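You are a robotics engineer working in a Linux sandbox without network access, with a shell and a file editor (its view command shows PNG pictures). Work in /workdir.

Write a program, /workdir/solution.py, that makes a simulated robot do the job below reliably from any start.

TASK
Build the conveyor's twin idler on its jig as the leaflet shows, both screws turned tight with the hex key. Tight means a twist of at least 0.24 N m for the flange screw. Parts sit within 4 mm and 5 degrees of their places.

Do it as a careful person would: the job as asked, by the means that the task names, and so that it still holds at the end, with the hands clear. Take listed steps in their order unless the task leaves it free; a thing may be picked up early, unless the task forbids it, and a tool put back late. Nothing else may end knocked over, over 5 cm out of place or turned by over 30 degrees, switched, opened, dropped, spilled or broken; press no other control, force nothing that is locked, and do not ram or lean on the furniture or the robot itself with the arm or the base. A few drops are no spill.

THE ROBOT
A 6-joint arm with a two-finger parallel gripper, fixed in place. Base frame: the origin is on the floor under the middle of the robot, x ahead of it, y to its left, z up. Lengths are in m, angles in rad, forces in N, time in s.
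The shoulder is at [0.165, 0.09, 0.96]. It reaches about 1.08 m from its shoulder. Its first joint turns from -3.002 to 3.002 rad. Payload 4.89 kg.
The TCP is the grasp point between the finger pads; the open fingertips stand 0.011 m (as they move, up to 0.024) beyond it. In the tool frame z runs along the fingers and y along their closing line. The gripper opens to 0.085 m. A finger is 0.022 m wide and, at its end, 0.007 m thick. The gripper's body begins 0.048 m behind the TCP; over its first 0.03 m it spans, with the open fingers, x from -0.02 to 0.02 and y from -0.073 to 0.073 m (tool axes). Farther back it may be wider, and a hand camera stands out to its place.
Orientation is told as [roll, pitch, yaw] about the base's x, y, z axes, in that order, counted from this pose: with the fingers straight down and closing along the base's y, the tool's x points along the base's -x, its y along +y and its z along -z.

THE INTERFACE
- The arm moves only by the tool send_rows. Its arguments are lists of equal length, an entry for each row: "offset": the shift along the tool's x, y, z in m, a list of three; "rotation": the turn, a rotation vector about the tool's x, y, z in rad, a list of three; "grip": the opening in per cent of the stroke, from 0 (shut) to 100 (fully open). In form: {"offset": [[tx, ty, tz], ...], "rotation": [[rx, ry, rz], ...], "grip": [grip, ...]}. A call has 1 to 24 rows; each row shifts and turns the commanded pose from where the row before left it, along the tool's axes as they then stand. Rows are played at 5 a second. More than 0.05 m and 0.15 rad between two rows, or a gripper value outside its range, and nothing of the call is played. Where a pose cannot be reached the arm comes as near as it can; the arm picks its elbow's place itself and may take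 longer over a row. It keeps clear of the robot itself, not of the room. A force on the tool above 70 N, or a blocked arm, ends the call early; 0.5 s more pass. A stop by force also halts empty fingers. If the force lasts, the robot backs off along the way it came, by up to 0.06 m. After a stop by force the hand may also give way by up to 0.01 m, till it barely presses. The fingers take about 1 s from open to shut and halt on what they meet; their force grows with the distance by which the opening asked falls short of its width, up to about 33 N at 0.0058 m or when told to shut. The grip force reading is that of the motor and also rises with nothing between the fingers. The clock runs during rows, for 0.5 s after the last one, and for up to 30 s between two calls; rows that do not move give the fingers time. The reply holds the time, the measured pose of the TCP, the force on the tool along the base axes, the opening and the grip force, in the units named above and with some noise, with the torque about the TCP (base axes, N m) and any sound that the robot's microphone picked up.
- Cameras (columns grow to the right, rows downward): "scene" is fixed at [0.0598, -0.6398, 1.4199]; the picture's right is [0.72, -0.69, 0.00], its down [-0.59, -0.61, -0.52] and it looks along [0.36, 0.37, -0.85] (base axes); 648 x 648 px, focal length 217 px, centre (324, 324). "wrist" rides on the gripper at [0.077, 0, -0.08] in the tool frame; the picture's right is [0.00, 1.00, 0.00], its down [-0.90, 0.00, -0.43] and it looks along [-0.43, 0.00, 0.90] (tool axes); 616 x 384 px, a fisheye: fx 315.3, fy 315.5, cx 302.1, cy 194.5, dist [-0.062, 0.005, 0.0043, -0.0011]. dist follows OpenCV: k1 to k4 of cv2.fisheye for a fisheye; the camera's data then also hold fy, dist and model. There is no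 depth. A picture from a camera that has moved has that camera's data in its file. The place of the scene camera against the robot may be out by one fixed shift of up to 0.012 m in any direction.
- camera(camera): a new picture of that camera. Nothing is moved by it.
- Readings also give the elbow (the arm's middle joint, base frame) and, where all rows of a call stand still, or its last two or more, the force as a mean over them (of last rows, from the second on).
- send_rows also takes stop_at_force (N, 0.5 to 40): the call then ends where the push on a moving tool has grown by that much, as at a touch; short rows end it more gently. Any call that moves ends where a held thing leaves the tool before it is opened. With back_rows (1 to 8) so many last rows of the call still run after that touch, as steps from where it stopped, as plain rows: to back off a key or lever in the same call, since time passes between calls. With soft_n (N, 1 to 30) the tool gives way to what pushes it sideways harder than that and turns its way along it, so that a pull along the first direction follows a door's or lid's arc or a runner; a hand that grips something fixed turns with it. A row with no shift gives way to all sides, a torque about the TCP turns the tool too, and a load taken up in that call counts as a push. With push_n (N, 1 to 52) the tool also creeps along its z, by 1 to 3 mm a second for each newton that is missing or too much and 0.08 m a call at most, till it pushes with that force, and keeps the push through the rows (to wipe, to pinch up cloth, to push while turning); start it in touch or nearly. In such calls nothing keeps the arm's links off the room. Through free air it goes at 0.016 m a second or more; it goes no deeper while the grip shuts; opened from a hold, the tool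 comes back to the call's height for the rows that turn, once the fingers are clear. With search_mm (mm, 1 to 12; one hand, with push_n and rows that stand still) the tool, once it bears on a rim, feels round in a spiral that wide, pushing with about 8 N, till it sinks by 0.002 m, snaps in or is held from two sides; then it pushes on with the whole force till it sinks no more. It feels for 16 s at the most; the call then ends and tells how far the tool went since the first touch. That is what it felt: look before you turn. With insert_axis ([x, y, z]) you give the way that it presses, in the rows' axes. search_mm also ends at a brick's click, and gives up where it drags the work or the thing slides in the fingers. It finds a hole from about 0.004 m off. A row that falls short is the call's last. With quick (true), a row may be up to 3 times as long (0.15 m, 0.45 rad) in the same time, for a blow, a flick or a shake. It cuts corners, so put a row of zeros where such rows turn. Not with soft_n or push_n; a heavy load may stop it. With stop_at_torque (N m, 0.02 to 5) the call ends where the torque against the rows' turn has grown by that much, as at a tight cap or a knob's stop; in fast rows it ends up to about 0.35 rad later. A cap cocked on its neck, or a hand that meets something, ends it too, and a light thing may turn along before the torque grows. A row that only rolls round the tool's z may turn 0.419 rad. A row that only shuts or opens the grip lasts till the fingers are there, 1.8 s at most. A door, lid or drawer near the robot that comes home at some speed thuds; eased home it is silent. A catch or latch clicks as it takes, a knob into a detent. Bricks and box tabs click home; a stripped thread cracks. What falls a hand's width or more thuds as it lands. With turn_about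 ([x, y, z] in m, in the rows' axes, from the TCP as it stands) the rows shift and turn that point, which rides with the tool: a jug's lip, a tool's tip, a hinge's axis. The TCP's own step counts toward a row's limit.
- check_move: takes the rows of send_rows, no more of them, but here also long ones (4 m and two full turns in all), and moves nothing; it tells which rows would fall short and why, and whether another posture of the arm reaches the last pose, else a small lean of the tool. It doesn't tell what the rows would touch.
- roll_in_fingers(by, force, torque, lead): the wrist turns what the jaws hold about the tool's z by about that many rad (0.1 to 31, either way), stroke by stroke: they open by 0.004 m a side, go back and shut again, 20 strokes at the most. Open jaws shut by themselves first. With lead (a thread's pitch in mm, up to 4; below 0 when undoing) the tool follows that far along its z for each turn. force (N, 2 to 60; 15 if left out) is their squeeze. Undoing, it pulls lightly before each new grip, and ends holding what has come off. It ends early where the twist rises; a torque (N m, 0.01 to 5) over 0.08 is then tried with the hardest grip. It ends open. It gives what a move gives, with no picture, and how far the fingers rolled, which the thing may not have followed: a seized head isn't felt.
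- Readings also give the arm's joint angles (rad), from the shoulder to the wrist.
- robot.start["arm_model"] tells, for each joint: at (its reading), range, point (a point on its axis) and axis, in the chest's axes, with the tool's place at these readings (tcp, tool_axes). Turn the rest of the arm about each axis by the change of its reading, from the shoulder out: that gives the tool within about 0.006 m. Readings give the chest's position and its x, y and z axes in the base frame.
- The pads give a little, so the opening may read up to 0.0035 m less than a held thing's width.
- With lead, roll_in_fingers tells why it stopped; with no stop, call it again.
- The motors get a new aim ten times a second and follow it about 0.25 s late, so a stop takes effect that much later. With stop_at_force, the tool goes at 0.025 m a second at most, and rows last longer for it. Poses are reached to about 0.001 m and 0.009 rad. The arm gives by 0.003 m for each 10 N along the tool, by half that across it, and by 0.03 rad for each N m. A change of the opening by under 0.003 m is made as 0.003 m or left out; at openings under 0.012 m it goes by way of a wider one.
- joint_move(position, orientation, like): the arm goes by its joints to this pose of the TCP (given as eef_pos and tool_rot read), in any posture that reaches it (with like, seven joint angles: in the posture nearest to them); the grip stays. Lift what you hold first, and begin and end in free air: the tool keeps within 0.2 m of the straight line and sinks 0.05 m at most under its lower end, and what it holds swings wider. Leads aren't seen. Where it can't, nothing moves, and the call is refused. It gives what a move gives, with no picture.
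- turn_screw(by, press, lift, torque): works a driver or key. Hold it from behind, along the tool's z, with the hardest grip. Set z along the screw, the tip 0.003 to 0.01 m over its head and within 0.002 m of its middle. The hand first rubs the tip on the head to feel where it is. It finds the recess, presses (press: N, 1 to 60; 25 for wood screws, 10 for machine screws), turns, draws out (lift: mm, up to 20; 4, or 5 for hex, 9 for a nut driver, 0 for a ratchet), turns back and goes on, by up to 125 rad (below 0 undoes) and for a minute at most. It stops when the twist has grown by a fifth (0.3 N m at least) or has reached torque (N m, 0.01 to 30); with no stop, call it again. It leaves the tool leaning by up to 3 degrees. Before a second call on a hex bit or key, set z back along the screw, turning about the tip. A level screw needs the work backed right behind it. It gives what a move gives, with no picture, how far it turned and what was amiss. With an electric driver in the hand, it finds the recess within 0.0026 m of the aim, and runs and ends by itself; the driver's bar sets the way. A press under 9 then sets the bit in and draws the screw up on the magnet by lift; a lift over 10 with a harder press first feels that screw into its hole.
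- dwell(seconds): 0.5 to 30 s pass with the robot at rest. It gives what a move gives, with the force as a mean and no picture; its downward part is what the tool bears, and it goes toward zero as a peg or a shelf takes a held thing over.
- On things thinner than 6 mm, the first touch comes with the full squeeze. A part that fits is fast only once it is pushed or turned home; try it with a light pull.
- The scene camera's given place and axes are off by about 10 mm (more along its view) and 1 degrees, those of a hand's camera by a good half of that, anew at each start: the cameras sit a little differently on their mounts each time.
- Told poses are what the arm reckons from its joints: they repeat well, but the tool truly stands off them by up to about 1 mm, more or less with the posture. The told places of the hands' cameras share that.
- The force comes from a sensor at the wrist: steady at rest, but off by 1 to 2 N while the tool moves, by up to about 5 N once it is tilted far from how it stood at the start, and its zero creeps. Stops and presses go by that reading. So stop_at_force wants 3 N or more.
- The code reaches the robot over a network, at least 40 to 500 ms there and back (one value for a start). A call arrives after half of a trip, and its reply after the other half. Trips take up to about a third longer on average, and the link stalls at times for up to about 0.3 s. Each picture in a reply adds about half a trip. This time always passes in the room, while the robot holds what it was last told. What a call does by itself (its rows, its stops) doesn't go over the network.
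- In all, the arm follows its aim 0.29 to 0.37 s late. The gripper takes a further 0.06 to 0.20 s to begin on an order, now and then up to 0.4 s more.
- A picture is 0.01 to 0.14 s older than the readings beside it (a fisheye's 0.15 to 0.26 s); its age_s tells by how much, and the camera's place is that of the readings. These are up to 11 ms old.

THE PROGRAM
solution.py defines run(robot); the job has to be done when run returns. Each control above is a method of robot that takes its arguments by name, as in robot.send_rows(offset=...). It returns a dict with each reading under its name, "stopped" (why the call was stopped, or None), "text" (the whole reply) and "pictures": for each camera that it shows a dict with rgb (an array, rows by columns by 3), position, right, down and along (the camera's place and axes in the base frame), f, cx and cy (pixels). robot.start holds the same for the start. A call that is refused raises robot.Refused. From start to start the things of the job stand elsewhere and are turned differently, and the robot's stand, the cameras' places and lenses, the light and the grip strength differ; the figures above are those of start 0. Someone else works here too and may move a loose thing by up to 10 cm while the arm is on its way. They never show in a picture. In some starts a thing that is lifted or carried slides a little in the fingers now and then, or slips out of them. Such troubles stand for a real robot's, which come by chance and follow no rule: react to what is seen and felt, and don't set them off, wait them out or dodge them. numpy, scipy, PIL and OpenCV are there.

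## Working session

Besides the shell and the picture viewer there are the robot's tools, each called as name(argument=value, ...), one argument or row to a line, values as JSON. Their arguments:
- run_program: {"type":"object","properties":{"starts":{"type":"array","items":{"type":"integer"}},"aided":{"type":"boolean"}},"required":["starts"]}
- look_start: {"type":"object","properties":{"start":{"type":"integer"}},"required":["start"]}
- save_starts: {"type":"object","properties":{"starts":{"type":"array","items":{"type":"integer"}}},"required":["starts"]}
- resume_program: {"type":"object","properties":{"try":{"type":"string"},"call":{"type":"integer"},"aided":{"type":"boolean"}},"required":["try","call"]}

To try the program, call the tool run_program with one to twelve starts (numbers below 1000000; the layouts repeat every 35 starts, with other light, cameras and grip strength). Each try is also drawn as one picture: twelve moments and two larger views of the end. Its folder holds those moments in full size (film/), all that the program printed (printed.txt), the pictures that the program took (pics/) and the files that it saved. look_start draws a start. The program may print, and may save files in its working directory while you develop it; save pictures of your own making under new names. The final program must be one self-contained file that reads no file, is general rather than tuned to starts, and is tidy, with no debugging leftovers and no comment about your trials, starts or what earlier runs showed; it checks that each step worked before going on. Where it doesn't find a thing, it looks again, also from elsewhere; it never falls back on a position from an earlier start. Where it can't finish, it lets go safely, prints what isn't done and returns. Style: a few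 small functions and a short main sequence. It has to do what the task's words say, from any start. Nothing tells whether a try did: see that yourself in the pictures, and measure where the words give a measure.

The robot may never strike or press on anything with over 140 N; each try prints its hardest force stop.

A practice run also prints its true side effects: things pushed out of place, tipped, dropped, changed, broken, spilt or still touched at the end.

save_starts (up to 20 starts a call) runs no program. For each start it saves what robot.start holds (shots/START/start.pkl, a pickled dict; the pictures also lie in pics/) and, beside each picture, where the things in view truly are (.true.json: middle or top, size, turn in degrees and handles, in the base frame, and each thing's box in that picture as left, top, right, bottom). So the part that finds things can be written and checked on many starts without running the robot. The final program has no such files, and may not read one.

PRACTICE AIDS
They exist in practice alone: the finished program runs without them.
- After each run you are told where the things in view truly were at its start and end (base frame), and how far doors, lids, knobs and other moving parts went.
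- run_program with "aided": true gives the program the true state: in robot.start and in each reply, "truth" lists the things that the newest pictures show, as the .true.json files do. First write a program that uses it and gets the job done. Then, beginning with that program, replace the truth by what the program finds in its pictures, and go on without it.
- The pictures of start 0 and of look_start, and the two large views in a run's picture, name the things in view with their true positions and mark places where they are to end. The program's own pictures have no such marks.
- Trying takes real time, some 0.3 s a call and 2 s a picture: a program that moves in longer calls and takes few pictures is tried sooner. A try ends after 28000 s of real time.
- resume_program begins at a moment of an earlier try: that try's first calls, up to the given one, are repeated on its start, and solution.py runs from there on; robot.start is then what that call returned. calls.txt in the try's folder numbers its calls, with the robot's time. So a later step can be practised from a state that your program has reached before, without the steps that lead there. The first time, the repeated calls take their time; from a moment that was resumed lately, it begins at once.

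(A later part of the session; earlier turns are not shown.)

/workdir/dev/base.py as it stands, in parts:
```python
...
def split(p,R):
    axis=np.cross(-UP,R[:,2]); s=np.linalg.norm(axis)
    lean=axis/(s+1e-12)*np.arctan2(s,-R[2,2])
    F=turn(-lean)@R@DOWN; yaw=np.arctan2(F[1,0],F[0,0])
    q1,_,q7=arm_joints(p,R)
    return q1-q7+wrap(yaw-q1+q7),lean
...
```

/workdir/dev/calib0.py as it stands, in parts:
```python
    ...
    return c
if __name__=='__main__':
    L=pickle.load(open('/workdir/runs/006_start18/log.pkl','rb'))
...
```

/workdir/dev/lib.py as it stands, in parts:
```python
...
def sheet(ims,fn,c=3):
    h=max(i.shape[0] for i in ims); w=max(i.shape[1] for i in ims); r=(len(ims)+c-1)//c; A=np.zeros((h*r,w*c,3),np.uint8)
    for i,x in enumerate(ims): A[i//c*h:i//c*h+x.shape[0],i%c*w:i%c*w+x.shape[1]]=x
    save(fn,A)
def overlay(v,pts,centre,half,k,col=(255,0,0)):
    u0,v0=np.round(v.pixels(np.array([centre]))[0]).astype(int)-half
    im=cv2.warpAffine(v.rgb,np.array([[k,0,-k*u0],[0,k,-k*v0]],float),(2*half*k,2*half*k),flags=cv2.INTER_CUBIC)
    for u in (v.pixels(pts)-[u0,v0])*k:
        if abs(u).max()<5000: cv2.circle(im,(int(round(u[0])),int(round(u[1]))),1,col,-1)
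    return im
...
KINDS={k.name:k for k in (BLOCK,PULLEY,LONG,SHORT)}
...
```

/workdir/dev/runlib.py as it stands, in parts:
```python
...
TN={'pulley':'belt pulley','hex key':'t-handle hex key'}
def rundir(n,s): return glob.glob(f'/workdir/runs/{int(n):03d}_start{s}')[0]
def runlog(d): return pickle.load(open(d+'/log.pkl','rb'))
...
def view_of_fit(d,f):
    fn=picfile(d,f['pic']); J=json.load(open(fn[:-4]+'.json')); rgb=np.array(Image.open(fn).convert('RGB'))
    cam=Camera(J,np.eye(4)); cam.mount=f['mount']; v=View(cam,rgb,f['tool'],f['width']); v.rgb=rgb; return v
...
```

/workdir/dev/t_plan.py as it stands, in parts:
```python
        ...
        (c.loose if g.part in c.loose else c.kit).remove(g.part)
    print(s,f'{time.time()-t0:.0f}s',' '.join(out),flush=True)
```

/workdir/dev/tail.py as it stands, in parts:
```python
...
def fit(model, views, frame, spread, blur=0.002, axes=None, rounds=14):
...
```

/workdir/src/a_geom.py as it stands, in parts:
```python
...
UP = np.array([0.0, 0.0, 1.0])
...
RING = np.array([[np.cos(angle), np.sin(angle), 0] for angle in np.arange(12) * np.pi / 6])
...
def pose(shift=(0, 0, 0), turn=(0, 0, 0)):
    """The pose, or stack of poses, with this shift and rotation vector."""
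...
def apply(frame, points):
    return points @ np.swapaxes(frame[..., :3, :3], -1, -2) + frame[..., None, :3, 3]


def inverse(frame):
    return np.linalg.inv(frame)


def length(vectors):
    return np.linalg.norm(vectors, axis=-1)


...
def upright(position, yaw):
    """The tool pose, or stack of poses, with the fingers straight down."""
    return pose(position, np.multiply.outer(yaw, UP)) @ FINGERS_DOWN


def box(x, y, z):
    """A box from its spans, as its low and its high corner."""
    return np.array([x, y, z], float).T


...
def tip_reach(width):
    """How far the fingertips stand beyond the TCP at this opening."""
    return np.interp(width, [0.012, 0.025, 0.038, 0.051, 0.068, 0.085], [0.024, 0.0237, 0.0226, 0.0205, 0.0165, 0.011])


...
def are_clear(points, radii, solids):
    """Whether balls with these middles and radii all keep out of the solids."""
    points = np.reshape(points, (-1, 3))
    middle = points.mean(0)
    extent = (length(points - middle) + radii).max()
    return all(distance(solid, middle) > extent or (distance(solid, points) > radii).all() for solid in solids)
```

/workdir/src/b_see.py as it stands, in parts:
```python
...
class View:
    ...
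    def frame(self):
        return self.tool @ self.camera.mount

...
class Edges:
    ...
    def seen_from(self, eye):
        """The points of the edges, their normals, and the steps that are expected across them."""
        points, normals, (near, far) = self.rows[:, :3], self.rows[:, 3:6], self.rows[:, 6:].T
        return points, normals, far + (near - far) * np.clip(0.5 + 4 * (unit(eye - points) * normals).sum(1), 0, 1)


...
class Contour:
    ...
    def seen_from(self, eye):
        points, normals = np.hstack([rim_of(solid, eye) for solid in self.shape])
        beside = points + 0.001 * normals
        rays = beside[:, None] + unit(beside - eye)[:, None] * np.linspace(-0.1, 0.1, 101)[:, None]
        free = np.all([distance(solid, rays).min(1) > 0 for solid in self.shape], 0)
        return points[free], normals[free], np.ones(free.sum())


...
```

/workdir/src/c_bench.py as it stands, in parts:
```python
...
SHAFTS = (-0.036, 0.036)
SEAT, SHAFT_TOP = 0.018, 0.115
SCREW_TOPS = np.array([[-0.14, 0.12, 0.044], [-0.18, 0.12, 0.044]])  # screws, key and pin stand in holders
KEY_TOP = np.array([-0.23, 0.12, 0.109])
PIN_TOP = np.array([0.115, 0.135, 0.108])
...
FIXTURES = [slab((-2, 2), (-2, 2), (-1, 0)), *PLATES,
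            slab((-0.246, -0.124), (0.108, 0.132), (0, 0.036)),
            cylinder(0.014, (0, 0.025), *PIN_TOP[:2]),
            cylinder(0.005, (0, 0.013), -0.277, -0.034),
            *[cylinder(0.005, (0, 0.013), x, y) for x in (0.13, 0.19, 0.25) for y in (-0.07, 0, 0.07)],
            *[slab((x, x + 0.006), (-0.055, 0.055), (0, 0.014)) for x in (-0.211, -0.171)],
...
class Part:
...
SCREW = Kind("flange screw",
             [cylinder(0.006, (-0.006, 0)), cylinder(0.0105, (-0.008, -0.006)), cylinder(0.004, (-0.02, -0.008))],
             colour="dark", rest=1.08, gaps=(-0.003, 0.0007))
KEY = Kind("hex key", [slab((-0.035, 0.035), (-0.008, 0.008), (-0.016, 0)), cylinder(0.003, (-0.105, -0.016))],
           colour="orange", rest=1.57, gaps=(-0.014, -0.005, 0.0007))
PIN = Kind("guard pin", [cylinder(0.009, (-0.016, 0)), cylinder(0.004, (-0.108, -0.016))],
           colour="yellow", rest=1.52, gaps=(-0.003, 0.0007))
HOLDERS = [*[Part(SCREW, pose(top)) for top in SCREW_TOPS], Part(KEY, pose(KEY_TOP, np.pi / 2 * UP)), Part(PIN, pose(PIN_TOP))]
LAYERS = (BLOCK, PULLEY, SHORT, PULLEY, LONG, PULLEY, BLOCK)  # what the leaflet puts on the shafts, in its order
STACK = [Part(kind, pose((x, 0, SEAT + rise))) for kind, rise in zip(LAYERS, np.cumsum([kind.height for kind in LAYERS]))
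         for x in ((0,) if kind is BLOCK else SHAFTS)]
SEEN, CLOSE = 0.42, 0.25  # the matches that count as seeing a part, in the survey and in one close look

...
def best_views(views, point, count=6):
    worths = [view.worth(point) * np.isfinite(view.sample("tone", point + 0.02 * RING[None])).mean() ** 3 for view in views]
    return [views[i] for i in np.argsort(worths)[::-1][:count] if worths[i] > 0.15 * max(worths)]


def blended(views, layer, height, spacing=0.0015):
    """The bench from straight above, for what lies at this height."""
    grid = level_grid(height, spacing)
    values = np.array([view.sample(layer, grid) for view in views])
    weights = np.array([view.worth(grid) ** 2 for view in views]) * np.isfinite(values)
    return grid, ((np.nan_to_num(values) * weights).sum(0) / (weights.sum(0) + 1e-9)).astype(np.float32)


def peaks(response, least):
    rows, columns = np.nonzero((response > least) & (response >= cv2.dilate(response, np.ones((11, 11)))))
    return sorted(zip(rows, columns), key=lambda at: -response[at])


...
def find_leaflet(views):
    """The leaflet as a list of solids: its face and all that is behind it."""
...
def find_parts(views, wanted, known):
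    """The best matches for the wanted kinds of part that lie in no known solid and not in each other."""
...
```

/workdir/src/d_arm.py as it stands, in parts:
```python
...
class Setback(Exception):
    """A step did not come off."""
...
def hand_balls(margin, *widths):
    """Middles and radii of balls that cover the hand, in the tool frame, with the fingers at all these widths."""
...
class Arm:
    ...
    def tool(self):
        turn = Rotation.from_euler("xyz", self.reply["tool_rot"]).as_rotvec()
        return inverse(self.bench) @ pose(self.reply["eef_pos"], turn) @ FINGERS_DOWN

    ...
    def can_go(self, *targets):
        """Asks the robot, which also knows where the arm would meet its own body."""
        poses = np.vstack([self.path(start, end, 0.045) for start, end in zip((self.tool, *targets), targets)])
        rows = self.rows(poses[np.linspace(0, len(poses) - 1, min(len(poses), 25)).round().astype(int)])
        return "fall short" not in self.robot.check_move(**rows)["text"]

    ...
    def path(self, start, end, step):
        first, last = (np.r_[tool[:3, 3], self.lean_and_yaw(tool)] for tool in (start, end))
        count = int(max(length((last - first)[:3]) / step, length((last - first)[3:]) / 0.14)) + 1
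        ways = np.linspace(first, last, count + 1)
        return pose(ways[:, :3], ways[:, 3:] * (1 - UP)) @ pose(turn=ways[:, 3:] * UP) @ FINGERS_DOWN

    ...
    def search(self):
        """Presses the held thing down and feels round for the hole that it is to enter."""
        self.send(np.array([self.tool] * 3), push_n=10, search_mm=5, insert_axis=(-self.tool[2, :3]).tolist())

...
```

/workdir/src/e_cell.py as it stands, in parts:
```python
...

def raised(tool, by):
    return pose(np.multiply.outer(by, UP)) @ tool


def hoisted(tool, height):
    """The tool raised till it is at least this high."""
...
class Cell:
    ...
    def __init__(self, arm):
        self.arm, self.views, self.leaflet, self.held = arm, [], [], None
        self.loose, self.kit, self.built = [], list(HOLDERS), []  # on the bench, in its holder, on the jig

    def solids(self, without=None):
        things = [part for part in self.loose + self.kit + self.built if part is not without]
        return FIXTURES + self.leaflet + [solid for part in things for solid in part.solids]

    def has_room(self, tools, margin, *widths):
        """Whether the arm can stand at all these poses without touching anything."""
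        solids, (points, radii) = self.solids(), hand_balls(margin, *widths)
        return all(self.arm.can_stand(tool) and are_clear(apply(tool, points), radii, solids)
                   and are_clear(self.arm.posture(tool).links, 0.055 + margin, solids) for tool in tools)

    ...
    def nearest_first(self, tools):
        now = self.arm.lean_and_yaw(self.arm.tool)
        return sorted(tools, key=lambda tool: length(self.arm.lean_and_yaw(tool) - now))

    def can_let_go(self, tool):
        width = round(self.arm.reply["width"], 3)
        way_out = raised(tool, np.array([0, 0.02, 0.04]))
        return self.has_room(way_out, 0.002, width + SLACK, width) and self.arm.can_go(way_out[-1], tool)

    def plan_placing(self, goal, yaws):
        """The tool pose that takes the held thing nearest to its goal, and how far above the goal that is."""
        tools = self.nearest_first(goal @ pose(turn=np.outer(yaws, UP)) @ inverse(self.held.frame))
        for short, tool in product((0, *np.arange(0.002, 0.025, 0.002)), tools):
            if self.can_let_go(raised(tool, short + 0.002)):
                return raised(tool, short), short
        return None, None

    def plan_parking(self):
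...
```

```bash
cd /workdir/dev && cat >> runlib.py <<'E'
def contour_pts(K,frame,v):
    p,_,_=K.contour.seen_from((inverse(frame)@v.frame)[:3,3]); return apply(frame,p)
def true_centre(f,name,near):
    T=[(apply(inverse(f['bench']),np.array([t['centre']]))[0],t) for t in f['truth'] or [] if t['name']==TN.get(name,name)]
    return min(T,key=lambda t:length(t[0]-near),default=(None,None))
def centre_of(K,F): return F[:3,3]-F[:3,2]*K.depth/2
E
cat > t_inhand.py <<'E'
from runlib import *
np.set_printoptions(suppress=True,linewidth=200)
ims=[]
for s in (0,2,11,14):
    d=rundir(21,s)
    for x in runlog(d):
        if x[0]=='view' and x[1]['tag']=='hand' and x[1]['held']:
            f=x[1]; K=KINDS[f['held'][0]]; H=f['held'][1]; v=view_of_fit(d,f); G=v.tool@H
            F,sc=fit(K.contour,[v],G,[0.003,0.0005,0.003,0,0.03,0],0.002,v.tool@pose(Part(K,H).middle))
            p,t=true_centre(f,K.name,centre_of(K,G)); R=v.tool[:3,:3].T
            if p is not None: print(s,K.name,f'{sc:.2f} fit',np.round(1000*R@(centre_of(K,F)-centre_of(K,G)),1),'true',np.round(1000*R@(p-centre_of(K,G)),1),t['tilt'])
            if s in(0,2): ims.append(overlay(v,contour_pts(K,F,v),Part(K,G).middle,80,2))
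sheet(ims,'look.png',5)
E
OMP_NUM_THREADS=1 python t_inhand.py
```

```text
0 flange screw 0.81 fit [-3.1 -0.1  4.1] true [ 0.9 -0.2  0.3] 0
0 flange screw 0.83 fit [-0.5 -0.3  1.9] true [ 1.1  0.2 -0.1] 0
0 long spacer 0.34 fit [-3.8  0.6  6.8] true [ 0.7 -0.1 -0.1] 1
0 pulley 0.57 fit [-11.5   0.5  11.7] true [ 0.1 -0.3 -0. ] 1
0 hex key 0.69 fit [-4.5  0.   8. ] true [ 0.4 -0.3  0.6] 1
0 guard pin 0.59 fit [-5.9  0.4  8.4] true [ 0.2  1.1 -0.1] 1
2 flange screw 0.86 fit [-3.6  0.4  5.8] true [-0.3 -0.1  1.2] 0
2 flange screw 0.84 fit [-1.3  0.7  2.2] true [ 0.4 -0.8  0.8] 0
2 long spacer 0.61 fit [-5.7  0.5  8. ] true [-0.3 -0.5  0.9] 1
2 pulley 0.58 fit [-4.8  1.   6.6] true [ 0.1 -0.5  1.4] 1
2 short spacer 0.82 fit [-2.7  0.5  4.1] true [-0.   0.2  0.5] 1
2 hex key 0.72 fit [-3.9  0.6  7.6] true [-0.4  0.4  1.3] 0
2 guard pin 0.64 fit [-10.3   0.3   1.1] true [-0.7 -1.2  0.3] 1
11 flange screw 0.83 fit [-2.6  1.6  4. ] true [-0.3 -0.1  0.4] 0
11 flange screw 0.78 fit [-2.3 -0.3  5. ] true [-0.  -0.3  0.7] 1
11 long spacer 0.43 fit [-12.4   1.   19.8] true [-0.6 -0.   0.4] 1
11 pulley 0.47 fit [-6.3  1.3  6.1] true [-0.4  0.5  0.4] 1
14 flange screw 0.85 fit [-2.6  0.8  3.7] true [-0.5 -0.3 -0.1] 0
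14 pulley 0.50 fit [-2.8  0.4 -7.4] true [ 0.1 -0.1  0.4] 0
14 short spacer 0.83 fit [-3.   0.7  4.4] true [-0.4  0.5  0.6] 0
14 hex key 0.69 fit [-3.9  0.3  6.5] true [-0.1 -0.1  0.2] 0
14 guard pin 0.63 fit [-5.5  0.3  8.5] true [ 0.1 -0.5  0. ] 0
```

View /workdir/pics/look.png

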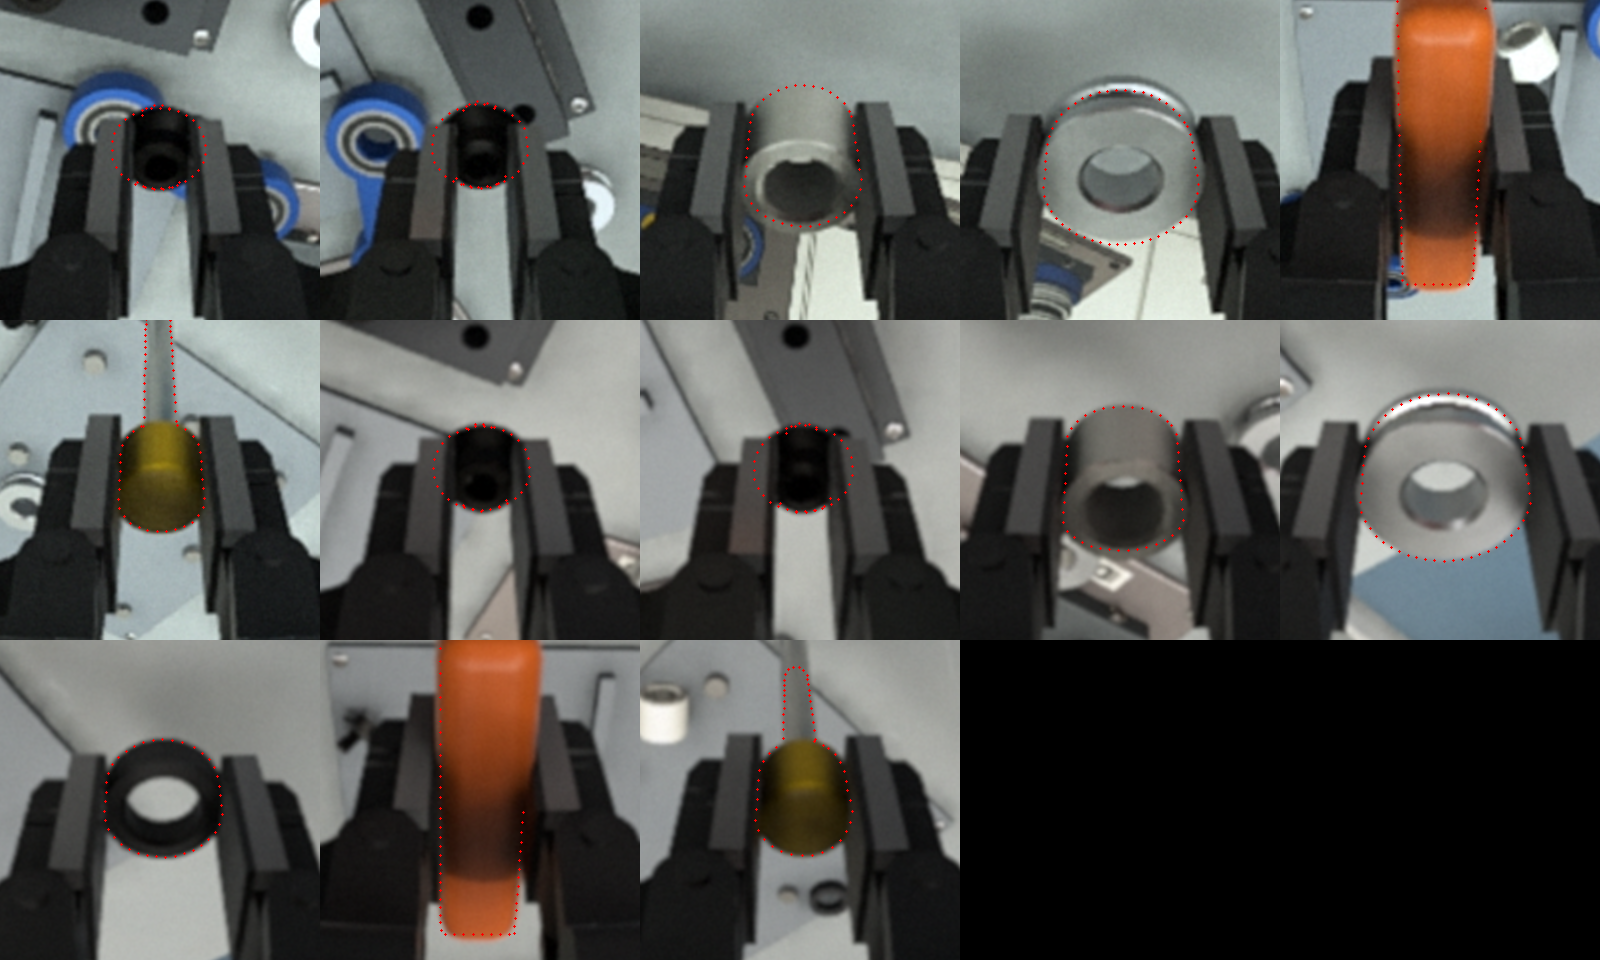

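```bash
cd /workdir/dev && cat t_slide.py; OMP_NUM_THREADS=1 python - <<'E'
from runlib import *
np.set_printoptions(suppress=True,linewidth=200)
for d in sorted(glob.glob('/workdir/runs/01[89]_*')+glob.glob('/workdir/runs/02[01]_*')):
    try: L=runlog(d)
    except Exception: continue
    prev=None; out=[]
    for x in L:
        if x[0]!='call': continue
        k=x[3]
        if 'inhand' in k and k['width']>0.005:
            nm,p,tilt,yaw,T=k['inhand']
            if prev and prev[0]==nm and k['clock']-prev[2]<12 and abs(k['width']-prev[3])<0.002 and 0.0022<length(p-prev[1])<0.02: out.append(f"{nm.split()[-1]}{np.round(1000*(p-prev[1])).astype(int)}{'p' if 'push_n' in x[2] else 'f' if 'stop_at_force' in x[2] else ''}")
            prev=(nm,p,k['clock'],k['width'])
    print(d[-11:],' '.join(out))
E
grep -h -A3 "turn_screw\|turned" ../runs/00[5-9]*/printed.txt ../runs/01[01]*/printed.txt 2>/dev/null | cut -c1-400 | head -12
```

```text
from runlib import *
import sys
for s in sys.argv[2:]:
    d=rundir(sys.argv[1],s); C=[x for x in runlog(d) if x[0]=='call']; prev=None; n=0
    for i,c in enumerate(C):
        h=c[3].get('inhand')
        if c[1]=='check_move' or c[1]=='camera': continue
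        if h is None: prev=None; continue
        if prev is not None and prev[0][0]==h[0] and length(prev[0][1]-h[1])>0.0024 and not c[2] and c[3]['width']<prev[2]+0.004:
            print(s,'#',i+1,h[0],'d',((h[1]-prev[0][1])*1000).round(1),'tilt',prev[0][2],h[2],'z',round(1000*(prev[0][4][2,3]-.72)),'>',round(1000*(h[4][2,3]-.72)),'xy',round(1000*length((h[4]-prev[0][4])[:2,3])),'w',c[3]['width'],c[3]['wrist_force'])
        prev=(h,i,c[3]['width'])
018_start18 
/019_start0 
/019_start1 key[ 1 -2  0] key[ 0 -1  3] key[0 0 4]
/019_start2 
/019_start3 
/019_start4 
/019_start5 pulley[1 0 3] key[-1  0  5] key[0 0 2] key[1 0 6]
/019_start6 key[-2 -1  4] key[0 0 5] key[ 4 -2  0]p key[-2  2 -1] key[ 3 -7  0]p key[0 1 4]
/019_start7 
/020_start0 
020_start11 
020_start14 
/020_start2 
020_start21 screw[-2  1 -1]
/020_start8 
/021_start0 
021_start11 spacer[ 0 -2  1]
021_start14 
/021_start2 spacer[1 2 1]
021_start21 screw[-2 -1 -1]
/021_start8 spacer[-2  1 -2]
   | clock: 123.2 | eef_pos: [0.2895, -0.5375, 0.9555] | tool_rot: [0.005, -0.003, 2.531] | wrist_force: [0.2, 0.7, -1.0] | torque: [-0.09, 0.02, -0.01] | width: 0.016 | gripper_force: 25.7 | turned: 6.475 ['stopped', 'clock', 'eef_pos', 'tool_rot', 'wrist_force', 'torque', 'width', 'gripper_force', 'joint angles', 'elbow', 'chest position', 'chest axes', 'turned', 'truth', 'pictures']
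   truth turned {'name': 'flange screw', 'centre': [0.289, -0.538, 0.838], 'size': [0.021, 0.021, 0.02], 'yaw': 0.0, 'tilt': 0, 'foot_top_z': [0.828, 0.848]}
   truth turned {'name': 't-handle hex key', 'centre': [0.289, -0.538, 0.901], 'size': [0.07, 0.016, 0.105], 'yaw': 145.0, 'tilt': 0, 'foot_top_z': [0.849, 0.954]}
--
   | clock: 185.1 | eef_pos: [0.289, -0.5363, 0.9537] | tool_rot: [-0.004, 0.0, 2.498] | wrist_force: [0.0, 0.5, -1.2] | torque: [-0.06, -0.01, -0.01] | width: 0.016 | gripper_force: 25.8 | turned: 6.301
   truth turned {'name': 'flange screw', 'centre': [0.289, -0.538, 0.836], 'size': [0.021, 0.021, 0.02], 'yaw': 173.0, 'tilt': 0, 'foot_top_z': [0.826, 0.846]}
   truth turned {'name': 't-handle hex key', 'centre': [0.289, -0.537, 0.9], 'size': [0.07, 0.016, 0.105], 'yaw': 143.0, 'tilt': 0, 'foot_top_z': [0.847, 0.952]}
go [ 0.289  -0.5375  0.961 ] err [-0.4 -0.1  0.9] [ 0.     0.002 -0.003] [0.5, 0.4, -0.4] 0.016 
   | clock: 248.4 | eef_pos: [0.2893, -0.5372, 0.9517] | tool_rot: [-0.005, -0.005, 2.541] | wrist_force: [0.2, 0.6, -0.5] | torque: [-0.09, 0.04, -0.01] | width: 0.016 | gripper_force: 26.3 | turned: 6.126
   truth turned {'name': 'flange screw', 'centre': [0.289, -0.538, 0.834], 'size': [0.021, 0.021, 0.02], 'yaw': 1.0, 'tilt': 0, 'foot_top_z': [0.824, 0.844]}
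   truth turned {'name': 't-handle hex key', 'centre': [0.289, -0.538, 0.898], 'size': [0.07, 0.016, 0.105], 'yaw': 146.0, 'tilt': 0, 'foot_top_z': [0.845, 0.95]}
go [ 0.289  -0.5375  0.961 ] err [ 0.1 -0.5  0.1] [ 0.002  0.004 -0.003] [0.4, 0.1, -0.5] 0.016 
```

```bash
cd /workdir/dev && OMP_NUM_THREADS=1 python t_slide.py 19 0 1 2 3 4 5 6 7 | cut -c1-130; grep -h "TRUE in hand" ../runs/019_start*/events.txt | python -c "
import sys,re
for l in sys.stdin:
    v=[float(x) for x in re.search(r'\[(.*?)\]',l).group(1).split()]
    if abs(v[0])>2.2 and max(map(abs,v))<20: print(' '.join(l.split())[:100])
" | head -20
```

```text
1 # 362 t-handle hex key d [ 0.  -0.7  2.6] tilt 0 0 z 245 > 244 xy 0 w 0.016 [-0.2, -0.7, -0.7]
1 # 368 t-handle hex key d [ 0.3 -0.3  4.5] tilt 0 0 z 247 > 247 xy 1 w 0.016 [-0.3, -0.4, -0.6]
1 # 396 t-handle hex key d [-1.1 -1.6  6. ] tilt 0 2 z 254 > 256 xy 1 w 0.0 [0.1, -0.2, 0.6]
1 # 397 t-handle hex key d [-3.2  6.6  5. ] tilt 2 9 z 256 > 256 xy 1 w 0.0 [-0.1, -0.6, 0.1]
1 # 401 t-handle hex key d [0.6 1.  6.4] tilt 6 8 z 250 > 257 xy 0 w 0.0 [0.0, -0.5, 0.0]
1 # 402 t-handle hex key d [-0.1  0.9  2.6] tilt 8 8 z 257 > 259 xy 1 w 0.0 [-0.1, -0.1, 0.0]
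1 # 403 t-handle hex key d [ 6.2 -3.   0.3] tilt 8 8 z 259 > 260 xy 0 w 0.0 [0.0, -0.6, 0.1]
1 # 407 t-handle hex key d [-0.7  2.1  6.8] tilt 11 9 z 244 > 251 xy 0 w 0.0 [0.2, 0.0, -0.4]
1 # 409 t-handle hex key d [-8.  -2.   0.3] tilt 9 9 z 253 > 253 xy 0 w 0.0 [-0.3, -0.2, 0.0]
1 # 413 t-handle hex key d [-0.2  1.   6.2] tilt 12 11 z 250 > 256 xy 1 w 0.0 [0.1, -0.7, -0.5]
1 # 414 t-handle hex key d [ 0.1 -1.3  2.8] tilt 11 11 z 256 > 259 xy 1 w 0.0 [0.1, -0.3, -0.4]
1 # 415 t-handle hex key d [-6.4  8.4  0.1] tilt 11 11 z 259 > 259 xy 0 w 0.0 [-0.5, -0.5, 0.4]
1 # 419 t-handle hex key d [-1.7 -0.3  8.2] tilt 15 14 z 240 > 248 xy 1 w 0.0 [-0.3, -0.5, -0.4]
1 # 420 t-handle hex key d [ -6.2 -15.5  -0.4] tilt 14 9 z 248 > 249 xy 0 w 0.0 [-0.2, -0.9, 0.2]
1 # 424 t-handle hex key d [ 1.3 -0.2  8. ] tilt 13 15 z 221 > 230 xy 0 w 0.0 [0.0, -0.7, -0.3]
1 # 425 t-handle hex key d [ -6.  -17.4   1.9] tilt 15 22 z 230 > 229 xy 0 w 0.0 [-0.5, -0.2, 0.1]
1 # 429 t-handle hex key d [0.3 0.1 9. ] tilt 22 22 z 198 > 207 xy 0 w 0.0 [0.3, -0.2, -0.6]
1 # 430 t-handle hex key d [-11.5 -16.3  -0.2] tilt 22 22 z 207 > 207 xy 0 w 0.0 [-0.4, -0.7, 0.2]
1 # 434 t-handle hex key d [-0.   0.4  8.6] tilt 22 22 z 197 > 206 xy 0 w 0.0 [-0.5, -0.3, -0.3]
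1 # 435 t-handle hex key d [-11.6 -16.8  -0.3] tilt 22 22 z 206 > 205 xy 0 w 0.0 [-0.1, -0.6, -0.3]
1 # 439 t-handle hex key d [0.2 0.3 8.7] tilt 22 22 z 194 > 203 xy 0 w 0.0 [0.0, -0.5, -0.7]
1 # 440 t-handle hex key d [-11.5 -16.4  -0.1] tilt 22 22 z 203 > 203 xy 0 w 0.0 [0.0, -0.4, 0.1]
1 # 444 t-handle hex key d [-0.1 -0.   8.9] tilt 22 22 z 195 > 204 xy 0 w 0.0 [-0.3, -0.4, -0.5]
1 # 445 t-handle hex key d [-12.5 -16.5  -0.1] tilt 22 22 z 204 > 204 xy 1 w 0.0 [0.2, -0.9, 0.0]
1 # 449 t-handle hex key d [-0.3 -0.1  9. ] tilt 22 22 z 195 > 204 xy 0 w 0.0 [0.0, -0.5, -0.3]
1 # 450 t-handle hex key d [-11.9 -15.5  -0.2] tilt 22 22 z 204 > 204 xy 0 w 0.0 [-0.1, -0.3, -0.2]
1 # 452 t-handle hex key d [2.7 1.4 0. ] tilt 22 22 z 204 > 204 xy 0 w 0.0 [-0.1, -0.4, 0.1]
1 # 759 t-handle hex key d [ 0.2 -0.3 19.9] tilt 22 22 z 204 > 224 xy 0 w 0.0 [0.0, -0.2, -0.3]
1 # 761 t-handle hex key d [-0.3  0.4 36.8] tilt 22 22 z 224 > 261 xy 0 w 0.0 [0.2, 0.0, -0.5]
1 # 762 t-handle hex key d [-140.8  298.4    0.8] tilt 22 22 z 261 > 260 xy 291 w 0.0 [0.4, 0.3, -0.3]
1 # 763 t-handle hex key d [  -1.7    0.2 -105.5] tilt 22 22 z 260 > 159 xy 1 w 0.0 [0.1, -0.3, 0.7]
3 # 323 flange screw d [-177.8  -54.9   -8.8] tilt 0 0 z 99 > 141 xy 0 w 0.0 [-0.6, -0.7, 0.0]
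4 # 92 belt pulley d [-3.000e-01  1.000e-01  1.188e+02] tilt 0 0 z 59 > 141 xy 1 w 0.0 [0.1, 0.1, 0.0]
4 # 519 flange screw d [-2.  10.3 59.3] tilt 0 3 z 99 > 140 xy 0 w 0.0 [0.0, -0.8, -0.2]
5 # 296 belt pulley d [ 0.5 -0.3  2.9] tilt 0 1 z 160 > 81 xy 134 w 0.0337 [-0.2, 0.1, -0.2]
5 # 520 t-handle hex key d [-1.   0.2  4.7] tilt 0 1 z 246 > 246 xy 0 w 0.016 [0.5, -0.2, -0.5]
5 # 560 t-handle hex key d [ 0.7 -0.3  5.6] tilt 0 1 z 253 > 253 xy 0 w 0.016 [0.1, 0.0, -0.9]
6 # 377 bearing block d [  1.4  -0.  116.7] tilt 0 0 z 61 > 142 xy 1 w 0.0 [-0.6, -0.1, 0.3]
6 # 495 t-handle hex key d [-1.6 -1.   3.6] tilt 1 0 z 262 > 261 xy 229 w 0.016 [-0.4, 0.0, -0.4]
6 # 526 t-handle hex key d [-0.5  0.4  4.8] tilt 0 0 z 247 > 248 xy 0 w 0.016 [0.3, -1.3, -0.5]
6 # 561 t-handle hex key d [-1.8  1.8 -0.9] tilt 7 6 z 245 > 246 xy 0 w 0.0164 [-1.7, -1.5, 0.4]
6 # 567 t-handle hex key d [0.2 0.7 4.4] tilt 7 8 z 254 > 254 xy 0 w 0.016 [0.9, -1.3, -0.7]
6 # 571 t-handle hex key d [-36.8 -25.4  12.9] tilt 71 90 z 241 > 240 xy 0 w 0.0 [-0.2, -1.5, 0.1]
6 # 573 t-handle hex key d [4.9 5.1 0.1] tilt 90 90 z 240 > 240 xy 0 w 0.0 [-0.2, -1.4, 0.3]
6 # 575 t-handle hex key d [ 5.  5. -0.] tilt 90 90 z 240 > 240 xy 0 w 0.0 [-0.3, -0.3, -0.5]
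6 # 577 t-handle hex key d [5.3 4.7 0.1] tilt 90 90 z 240 > 240 xy 0 w 0.0 [-0.2, -0.4, 0.4]
6 # 579 t-handle hex key d [5.1 4.1 0.1] tilt 90 90 z 240 > 240 xy 0 w 0.0 [0.0, -1.3, 0.2]
6 # 581 t-handle hex key d [ 6.4  5.2 -0.2] tilt 90 90 z 240 > 240 xy 0 w 0.0 [-0.2, -1.6, 0.1]
6 # 583 t-handle hex key d [5.5 3.7 0.1] tilt 90 90 z 240 > 240 xy 0 w 0.0 [-0.4, -0.5, 0.2]
6 # 585 t-handle hex key d [ 5.5  3.6 -0. ] tilt 90 90 z 240 > 240 xy 0 w 0.0 [0.3, -1.8, -0.1]
6 # 587 t-handle hex key d [6.2 3.6 0.1] tilt 90 90 z 240 > 240 xy 0 w 0.0 [0.7, -0.6, 0.3]
6 # 589 t-handle hex key d [ 6.1  3.4 -0. ] tilt 90 90 z 240 > 240 xy 0 w 0.0 [0.4, -0.8, -0.3]
6 # 591 t-handle hex key d [ 6.   3.  -0.1] tilt 90 90 z 240 > 240 xy 0 w 0.0 [0.4, -1.1, -0.1]
6 # 593 t-handle hex key d [ 6.9  3.1 -0.1] tilt 90 90 z 240 > 240 xy 0 w 0.0 [0.3, -0.6, 0.1]
6 # 595 t-handle hex key d [ 6.4  2.5 -0. ] tilt 90 90 z 240 > 240 xy 0 w 0.0 [0.3, -1.2, -0.7]
6 # 597 t-handle hex key d [7.4 2.5 0.1] tilt 90 90 z 240 > 240 xy 0 w 0.0 [0.3, -1.6, -0.3]
6 # 599 t-handle hex key d [ 5.9  2.1 -0.1] tilt 90 90 z 240 > 241 xy 0 w 0.0 [0.3, -0.8, 0.2]
6 # 601 t-handle hex key d [7.  1.6 0.1] tilt 90 90 z 241 > 240 xy 0 w 0.0 [0.1, -1.8, 0.1]
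6 # 603 t-handle hex key d [ 6.6  1.8 -0.1] tilt 90 90 z 240 > 241 xy 0 w 0.0 [0.2, -1.1, 0.6]
6 # 605 t-handle hex key d [7.5 1.4 0.1] tilt 90 90 z 240 > 241 xy 0 w 0.0 [-0.7, -1.2, 0.4]
6 # 607 t-handle hex key d [6.8 0.8 0.1] tilt 90 90 z 241 > 241 xy 0 w 0.0 [-0.2, -0.3, 0.0]
6 # 609 t-handle hex key d [ 7.6  1.  -0.2] tilt 90 90 z 241 > 241 xy 0 w 0.0 [0.4, -0.9, 0.8]
6 # 611 t-handle hex key d [ 6.7  0.4 -0. ] tilt 90 90 z 241 > 241 xy 0 w 0.0 [0.6, -1.9, 0.4]
6 # 613 t-handle hex key d [ 6.6 -0.1  0.1] tilt 90 90 z 241 > 241 xy 0 w 0.0 [0.8, -1.0, 0.0]
6 # 615 t-handle hex key d [ 7.4  0.1 -0.2] tilt 90 90 z 241 > 241 xy 0 w 0.0 [0.3, -0.9, 0.0]
6 # 617 t-handle hex key d [ 7.5 -0.6  0.1] tilt 90 90 z 241 > 241 xy 0 w 0.0 [0.8, -0.5, 0.3]
6 # 619 t-handle hex key d [ 7.1 -0.4 -0.2] tilt 90 90 z 241 > 241 xy 0 w 0.0 [0.3, -1.4, 0.1]
6 # 621 t-handle hex key d [ 7.2 -0.7 -0.2] tilt 90 90 z 241 > 241 xy 0 w 0.0 [0.8, -1.6, 0.2]
6 # 623 t-handle hex key d [ 7.  -1.2 -0. ] tilt 90 90 z 241 > 241 xy 0 w 0.0 [0.4, -1.3, 0.4]
6 # 625 t-handle hex key d [ 7.6 -1.8  0.1] tilt 90 90 z 241 > 241 xy 0 w 0.0 [0.3, -0.4, 0.4]
6 # 627 t-handle hex key d [ 7.2 -3.2  0.9] tilt 90 90 z 241 > 240 xy 0 w 0.0 [0.3, -1.7, 0.3]
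6 # 629 t-handle hex key d [ 6.3 -1.9  0. ] tilt 90 90 z 240 > 240 xy 0 w 0.0 [0.5, -1.3, -0.4]
6 # 631 t-handle hex key d [ 6.7 -2.1 -0.2] tilt 90 90 z 240 > 240 xy 0 w 0.0 [-0.5, -1.3, -0.2]
6 # 633 t-handle hex key d [ 6.6 -2.6 -0.1] tilt 90 90 z 240 > 240 xy 0 w 0.0 [0.3, -0.6, -0.1]
6 # 635 t-handle hex key d [ 7.4 -3.3 -0.1] tilt 90 90 z 240 > 240 xy 0 w 0.0 [0.2, -0.9, 0.3]
6 # 637 t-handle hex key d [ 5.9 -3.1  0.2] tilt 90 90 z 240 > 241 xy 0 w 0.0 [0.3, -1.5, 0.8]
6 # 639 t-handle hex key d [ 7.  -3.5 -0.1] tilt 90 90 z 240 > 241 xy 0 w 0.0 [1.0, -1.0, -0.4]
6 # 641 t-handle hex key d [ 5.6 -3.3 -0. ] tilt 90 90 z 241 > 241 xy 0 w 0.0 [0.3, -1.3, 0.0]
6 # 643 t-handle hex key d [ 6.2 -4.  -0.1] tilt 90 90 z 241 > 241 xy 0 w 0.0 [0.9, -1.1, 0.5]
6 # 645 t-handle hex key d [ 5.8 -4.3  0.1] tilt 90 90 z 241 > 241 xy 0 w 0.0 [0.6, -1.4, 0.1]
6 # 647 t-handle hex key d [ 6.  -4.4 -0.2] tilt 90 90 z 241 > 241 xy 0 w 0.0 [-0.1, -0.5, 0.2]
6 # 649 t-handle hex key d [ 4.7 -4.  -0. ] tilt 90 90 z 241 > 241 xy 0 w 0.0 [0.1, -1.0, 0.2]
6 # 651 t-handle hex key d [ 5.6 -5.3  0.2] tilt 90 90 z 241 > 241 xy 0 w 0.0 [0.1, -0.7, -0.5]
6 # 653 t-handle hex key d [ 4.7 -4.6 -0.1] tilt 90 90 z 241 > 241 xy 0 w 0.0 [0.7, -1.4, 0.0]
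6 # 655 t-handle hex key d [ 4.6 -4.9 -0.1] tilt 90 90 z 241 > 241 xy 0 w 0.0 [0.6, -2.0, -0.3]
6 # 657 t-handle hex key d [ 4.9 -5.3 -0.2] tilt 90 90 z 241 > 241 xy 0 w 0.0 [0.0, -1.1, -0.3]
6 # 659 t-handle hex key d [ 5.1 -6.6  0.2] tilt 90 90 z 241 > 241 xy 0 w 0.0 [0.0, -1.2, 0.0]
6 # 661 t-handle hex key d [ 3.7 -5.1 -0. ] tilt 90 90 z 241 > 241 xy 0 w 0.0 [0.6, -1.8, 0.4]
6 # 663 t-handle hex key d [ 4.4 -6.4 -0.2] tilt 90 90 z 241 > 241 xy 0 w 0.0 [0.8, -1.4, 0.7]
6 # 665 t-handle hex key d [ 3.5 -5.7  0.1] tilt 90 90 z 241 > 241 xy 0 w 0.0 [0.1, -1.6, 0.1]
6 # 667 t-handle hex key d [ 3.7 -6.4  0.1] tilt 90 90 z 241 > 241 xy 0 w 0.0 [-0.1, -1.2, 0.4]
6 # 669 t-handle hex key d [-8.8 14.3  0.2] tilt 90 90 z 241 > 241 xy 0 w 0.0 [1.0, -0.6, 0.1]
6 # 670 t-handle hex key d [ 0.3 -0.2 19.9] tilt 90 90 z 241 > 261 xy 0 w 0.0 [0.9, -1.3, -0.5]
698.4 #396 TRUE in hand err [-3.6 4.8 18.8] tilt 9 (thought 0) z 256
702.5 #398 TRUE in hand err [-4.7 4.3 14.6] tilt 8 (thought 0) z 251
714.4 #404 TRUE in hand err [ 5.7 4.5 14.6] tilt 8 (thought 0) z 250
716.4 #405 TRUE in hand err [ 6.8 -7.8 9. ] tilt 11 (thought 0) z 244
720.6 #406 TRUE in hand err [ 6.2 -5.7 15.8] tilt 9 (thought 0) z 251
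721.7 #407 TRUE in hand err [ 6.3 -5.9 18. ] tilt 9 (thought 0) z 253
728.5 #411 TRUE in hand err [-4. -9.3 16. ] tilt 12 (thought 1) z 250
738.8 #416 TRUE in hand err [-8.6 -0.6 15.7] tilt 11 (thought 0) z 249
740.8 #417 TRUE in hand err [12.4 8.9 7.4] tilt 15 (thought 0) z 240
744.5 #418 TRUE in hand err [10.6 8.7 15.6] tilt 14 (thought 0) z 248
745.6 #419 TRUE in hand err [ 4.4 -6.8 15.1] tilt 9 (thought 0) z 249
751.4 #422 TRUE in hand err [ 13.6 -0.8 -12.2] tilt 13 (thought 0) z 221
755.1 #423 TRUE in hand err [14.9 -0.9 -4.2] tilt 15 (thought 0) z 230
756.2 #424 TRUE in hand err [ 8.8 -18.4 -2.3] tilt 22 (thought 0) z 229
760.6 #426 TRUE in hand err [ 8.2 -18.5 -4.2] tilt 22 (thought 0) z 228
770.9 #431 TRUE in hand err [ 9. -19. -4.2] tilt 22 (thought 0) z 228
782.9 #436 TRUE in hand err [ 8.2 -18.6 -4.3] tilt 22 (thought 0) z 227
795.1 #441 TRUE in hand err [ 8.3 -18.5 -4.4] tilt 22 (thought 0) z 227
807.5 #446 TRUE in hand err [ 7.8 -18.9 -4. ] tilt 22 (thought 0) z 228
1119.1 #758 TRUE in hand err [ 16.2 -13.6 -7.9] tilt 22 (thought 0) z 224
```

```bash
cd /workdir
python - <<'E'
import re
p='src/e_cell.py'; s=open(p).read()
s=s.replace('''        self.arm, self.views, self.leaflet, self.held = arm, [], [], None
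        self.loose, self.kit, self.built = [], list(HOLDERS), []  # on the bench, in its holder, on the jig

    def solids(self, without=None):
        things = [part for part in self.loose + self.kit + self.built if part is not without]
''','''        self.arm, self.views, self.leaflet = arm, [], []
        self.loose, self.placed = [], set(HOLDERS)  # what lies about, and what is in a holder or on the jig
        self.held, self.width = None, 0.0  # the thing in the hand, with its pose in the tool frame
        self.tight = set()

    def solids(self, without=None):
        things = [part for part in (*self.loose, *self.placed) if part is not without]
''')
s=s.replace('''    def plan_placing(self, goal, yaws):
        """The tool pose that takes the held thing nearest to its goal, and how far above the goal that is."""
        tools = self.nearest_first(goal @ pose(turn=np.outer(yaws, UP)) @ inverse(self.held.frame))
        for short, tool in product((0, *np.arange(0.002, 0.025, 0.002)), tools):
            if self.can_let_go(raised(tool, short + 0.002)):
                return raised(tool, short), short
        return None, None
''','''    def plan_placing(self, aim):
        """The tool pose that takes the held thing nearest to its aim, and how far above the aim that is."""
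        yaws = np.linspace(0, 2 * np.pi, 48 if aim.kind.shape[0].rounding else 2, endpoint=False)
        tools = aim.frame @ pose(turn=np.outer(yaws, UP)) @ inverse(self.held.frame)
        for short, tool in product(np.arange(0, 0.025, 0.002), tools if aim.kind is KEY else self.nearest_first(tools)):
            if self.can_let_go(raised(tool, short + 0.002)):
                return raised(tool, short), short
        raise Setback(f"the hand has no room to put the {aim.kind.name} in")

    def plan_touch(self, aim, opening):
        """A tool pose whose fingertips rest on the top of the aim."""
        for pitch in (0, 0.5):
            tools = (upright(aim.frame[:3, 3] + 0.011 * np.sin(pitch) * UP, np.arange(48) * np.pi / 24)
                     @ pose(turn=pitch * RING[3]) @ pose(-tip_reach(opening) * UP))
            for tool in self.nearest_first(tools):
                way = raised(tool, np.arange(-0.005, 0.1, 0.01))
                if self.has_room(way, 0.002, opening, without=aim) and self.arm.can_go(way[-1], way[0]):
                    return tool
        raise Setback(f"the hand has no room to feel for the {aim.kind.name}")
''')
s=s.replace('''    def has_room(self, tools, margin, *widths):
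        """Whether the arm can stand at all these poses without touching anything."""
        solids, (points, radii) = self.solids(), hand_balls(margin, *widths)
''','''    def has_room(self, tools, margin, *widths, without=None):
        """Whether the arm can stand at all these poses without touching anything."""
        solids, (points, radii) = self.solids(without), hand_balls(margin, *widths)
''')
open(p,'w').write(s)

p='src/c_bench.py'; s=open(p).read()
s=s.replace('''HOLDERS = [*[Part(SCREW, pose(top)) for top in SCREW_TOPS], Part(KEY, pose(KEY_TOP, np.pi / 2 * UP)), Part(PIN, pose(PIN_TOP))]
''','''KEY_AT_HOME = Part(KEY, pose(KEY_TOP, np.pi / 2 * UP))
HOLDERS = [*[Part(SCREW, pose(top)) for top in SCREW_TOPS], KEY_AT_HOME, Part(PIN, pose(PIN_TOP))]
''')
s=s.replace('''SEEN, CLOSE =''','''LEAD = 0.00125  # the screws' pitch; they have six turns of thread to go
SCREWS = [Part(SCREW, pose((x, 0, SHAFT_TOP + 0.0085 + LEAD))) for x in SHAFTS]  # one turn short of their seats
GUARD = Part(PIN, raised(STACK[-1].frame, PIN.height))
SEEN, CLOSE =''')
s=s.rstrip('\n')+'''


def patch_guesses(views, kind, known):
    """Where the views agree on a patch of the kind's colour that lies in no known solid."""
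    grids, responses = [], []
    for height in (0.01, 0.025, 0.046, 0.08, 0.124):
        grid, layer = blended(views, kind.colour or "tone", height)
        grids.append(grid)
        responses.append(cv2.GaussianBlur(layer, (0, 0), 3) - cv2.GaussianBlur(layer, (0, 0), 9))
    level = np.argmax(responses, 0)
    points = [grids[level[at]][at] for at in peaks(np.max(responses, 0), 0.04)]
    return [point for point in points if point[1] < 0.2 and are_clear(point, 0.002, known)][:12]


def locate_stray(kind, views, point):
    """The pose in which a thing of this kind matches best near the point, whichever way it lies."""
    views = best_views(views, point, 4)
    turns = [pose(turn=yaw * UP) @ pose(turn=tilt * RING[0]) for yaw in np.arange(16) * np.pi / 8
             for tilt in {0, kind.rest or np.pi / 2, *(2.15, np.pi) * (kind is SCREW)}
             if yaw == 0 or 0 < tilt < np.pi or not kind.shape[0].rounding]
    fits = [(pose(point) @ turn @ pose(kind.height / 2 * UP), 0) for turn in turns]
    for count, reach, rounds in ((len(fits), 0.004, 4), (6, 0.002, 14)):
        spread = reach * np.array([1, 1, 1, 30, 30, 30])
        fits = sorted((fit(kind.contour, views, frame, spread, 0.0025, rounds=rounds) for frame, _ in fits[:count]),
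                      key=lambda found: -found[1])
    return Part(kind, *fits[0])
'''
open(p,'w').write(s)

p='src/e_cell.py'; s=open(p).read()
r='''def raised(tool, by):
    return pose(np.multiply.outer(by, UP)) @ tool


'''
s=s.replace(r,''); open(p,'w').write(s)
p='src/a_geom.py'; s=open(p).read()
s=s.replace('def box(x, y, z):',r.replace('tool','frame')+'def box(x, y, z):'); open(p,'w').write(s)
E
cat > dev/t_stray.py <<'E'
from runlib import *
np.set_printoptions(suppress=True,linewidth=200)
def group(d,tag):
    F=[x[1] for x in runlog(d) if x[0]=='view' and x[1]['tag']==tag]; return F,[view_of_fit(d,f) for f in F]
def strays(d):
    out=[]
    for tag in sorted({x[1]['tag'] for x in runlog(d) if x[0]=='view' and x[1]['tag'].startswith('close')}):
        name=tag.split(' ',2)[2]; K=[k for k in KINDS.values() if TN.get(k.name,k.name)==name][0]
        F,V=group(d,tag); 
        if not F: continue
        aim=V[0].tool[:3,3]+0.1*V[0].tool[:3,2]; p,t=true_centre(F[0],K.name,aim); out.append((K,p,t,V))
    return out
if __name__=='__main__':
  ims=[]
  for s in map(int,sys.argv[2:]):
    d=rundir(sys.argv[1],s); _,S=group(d,'survey'); known=FIXTURES+find_leaflet(S)
    P=find_parts(S,[p.kind for p in STACK],known); known=known+[x for p in P for x in p.solids]
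    print(s,'parts',len(P),[(p.kind.name[:2],round(p.score,2)) for p in P if p.score<0.5])
    G={}
    for K,p,t,V in strays(d):
        if K not in G:
            t0=time.time(); G[K]=[locate_stray(K,S,g) for g in patch_guesses(S,K,known)]; print('  ',K.name,' '.join(f"{q.score:.2f}@{np.round(1000*q.middle).astype(int)}".replace('[ ','[') for q in sorted(G[K],key=lambda q:-q.score)[:5]),f'{time.time()-t0:.0f}s')
        q=min(G[K],key=lambda q:length(centre_of(K,q.frame)-p),default=None)
        if q is None: print('    none'); continue
        r=locate_stray(K,V,q.middle); tl=lambda q:round(np.degrees(np.arccos(q.frame[2,2])))
        print('     true',np.round(1000*p),t['tilt'],'| far #',G[K].index(q),f'{q.score:.2f}',np.round(1000*(centre_of(K,q.frame)-p)),tl(q),f'| close {r.score:.2f}',np.round(1000*(centre_of(K,r.frame)-p),1),tl(r))
        ims+=[overlay(v,contour_pts(K,r.frame,v),p,*((40,3) if K.depth<0.05 else (120,1))) for v in V[:3]]
  sheet(ims,f'look{sys.argv[2]}.png',6)
E
cd dev; export OMP_NUM_THREADS=1; python t_stray.py 21 0 11 > /tmp/a 2>&1 & python t_stray.py 21 2 14 > /tmp/b 2>&1; wait; cat /tmp/a /tmp/b | cut -c1-220
```

```text
0 parts 11 []
   long spacer 0.65@[-187   46   18] 0.49@[-41  32   9] 0.40@[-109 -229   74] 0.38@[22  20 121] 0.36@[-173   60  108] 9s
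     true [-187.   46.   18.] 90 | far # 0 0.65 [ 0. -0.  0.] 90 | close 0.64 [ 0.3 -0.   0.9] 90
   flange screw 0.72@[-245  -21   13] 0.69@[82 69  6] 0.55@[ 12 -217   72] 0.45@[-306  -81   21] 0.44@[-493   -3  113] 19s
     true [87. 72. 10.] 125 | far # 3 0.69 [ 0. -1. -0.] 124 | close 0.73 [ 0.5 -0.6  1.2] 125
     true [-239.  -24.   17.] 119 | far # 2 0.72 [-0. -0. -1.] 116 | close 0.75 [-0.5 -0.1  0.3] 118
   hex key 0.43@[-4 41 11] 0.32@[-495   -2  115] 0.31@[-4 56  9] 0.30@[-493  -30  128] 0.26@[17 26 13] 24s
     true [ 7. 82.  9.] 83 | far # 1 0.31 [-0. 17. -1.] 89 | close 0.27 [-10.9 -57.4 -49.2] 27
11 parts 11 []
   long spacer 0.53@[-89  -5  13] 0.48@[-9 34 23] 0.47@[11 -34  11] 0.46@[-126  170   70] 0.46@[5 33 15] 10s
Traceback (most recent call last):
  File "/workdir/dev/t_stray.py", line 23, in <module>
    q=min(G[K],key=lambda q:length(centre_of(K,q.frame)-p),default=None)
  File "/workdir/dev/t_stray.py", line 23, in <lambda>
    q=min(G[K],key=lambda q:length(centre_of(K,q.frame)-p),default=None)
                                   ~~~~~~~~~~~~~~~~~~~~^~
TypeError: unsupported operand type(s) for -: 'float' and 'NoneType'
2 parts 10 []
   long spacer 0.49@[119  45  18] 0.46@[-6 42 12] 0.46@[-194 -157  122] 0.44@[-12  34  26] 0.40@[-34  32  13] 9s
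     true [119.  46.  17.] 90 | far # 0 0.49 [ 0. -1.  1.] 93 | close 0.52 [0.2 0.1 1.4] 86
   guard pin 0.35@[120 135 114] 0.30@[-377 -271  116] 0.29@[-498   36  109] 0.26@[-299  -81   11] 0.26@[52 -89  16] 16s
     true [115. 135.  53.] 0 | far # 0 0.35 [ 2.  0. 15.] 3 | close 0.58 [ 0.3 -0.1 -1.3] 0
   flange screw 0.70@[-280   27   11] 0.69@[-235   17   12] 0.63@[114 137  96] 0.54@[-142 -233   67] 0.51@[-177 -229   68] 20s
     true [-239.   13.   15.] 126 | far # 2 0.69 [-0.  0.  1.] 122 | close 0.74 [-0.1  0.3  0.9] 125
     true [-285.   24.   15.] 125 | far # 3 0.70 [ 0. -0. -0.] 121 | close 0.74 [-0.1 -0.2  0.8] 125
   hex key 0.33@[-69  80  14] 0.32@[-379 -264  123] 0.30@[-487    8  133] 0.29@[-495  -38  119] 0.25@[-115  105    7] 24s
     true [-43.  91.   7.] 90 | far # 2 0.33 [18. -2.  3.] 85 | close 0.41 [-26.7  -8.6 -41.1] 19
14 parts 11 [('pu', np.float64(0.47))]
   long spacer 0.64@[-249  -68   18] 0.45@[-97 -166  127] 0.44@[-18  32   9] 0.43@[-18  32   7] 0.42@[18 32  6] 10s
     true [-249.  -67.   18.] 91 | far # 0 0.64 [-0. -1. -0.] 93 | close 0.61 [-0.2 -0.4 -0. ] 89
   flange screw 0.77@[21 -76  11] 0.56@[-47 -247   73] 0.55@[-81 -249   63] 0.52@[76 -9 18] 0.45@[-68 -246   68] 20s
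     true [-244.  -84.   10.] 180 | far # 2 0.45 [ 0. -0. -6.] 27 | close 0.45 [ 0.  -1.3 -0.2] 171
     true [ 16. -79.   8.] 58 | far # 0 0.77 [-0. -0. -1.] 57 | close 0.77 [ 0.1  0.  -0.4] 57
   hex key 0.45@[-225  121   98] 0.43@[-225  119   98] 0.29@[-219  147  110] 0.29@[-499  -37  119] 0.24@[-487    8  135] 23s
     true [-228.  121.   57.] 4 | far # 2 0.43 [-1. -1. -3.] 5 | close 0.47 [-1.3 -0.4 -3.8] 6
```

```bash
cd /workdir/pics && python -c "
import cv2,numpy as np
a=cv2.imread('look0.png') if __import__('os').path.exists('look0.png') else None
b=cv2.imread('look2.png'); print(b.shape); cv2.imwrite('look.png',b)"
```

```text
(1200, 1440, 3)
```

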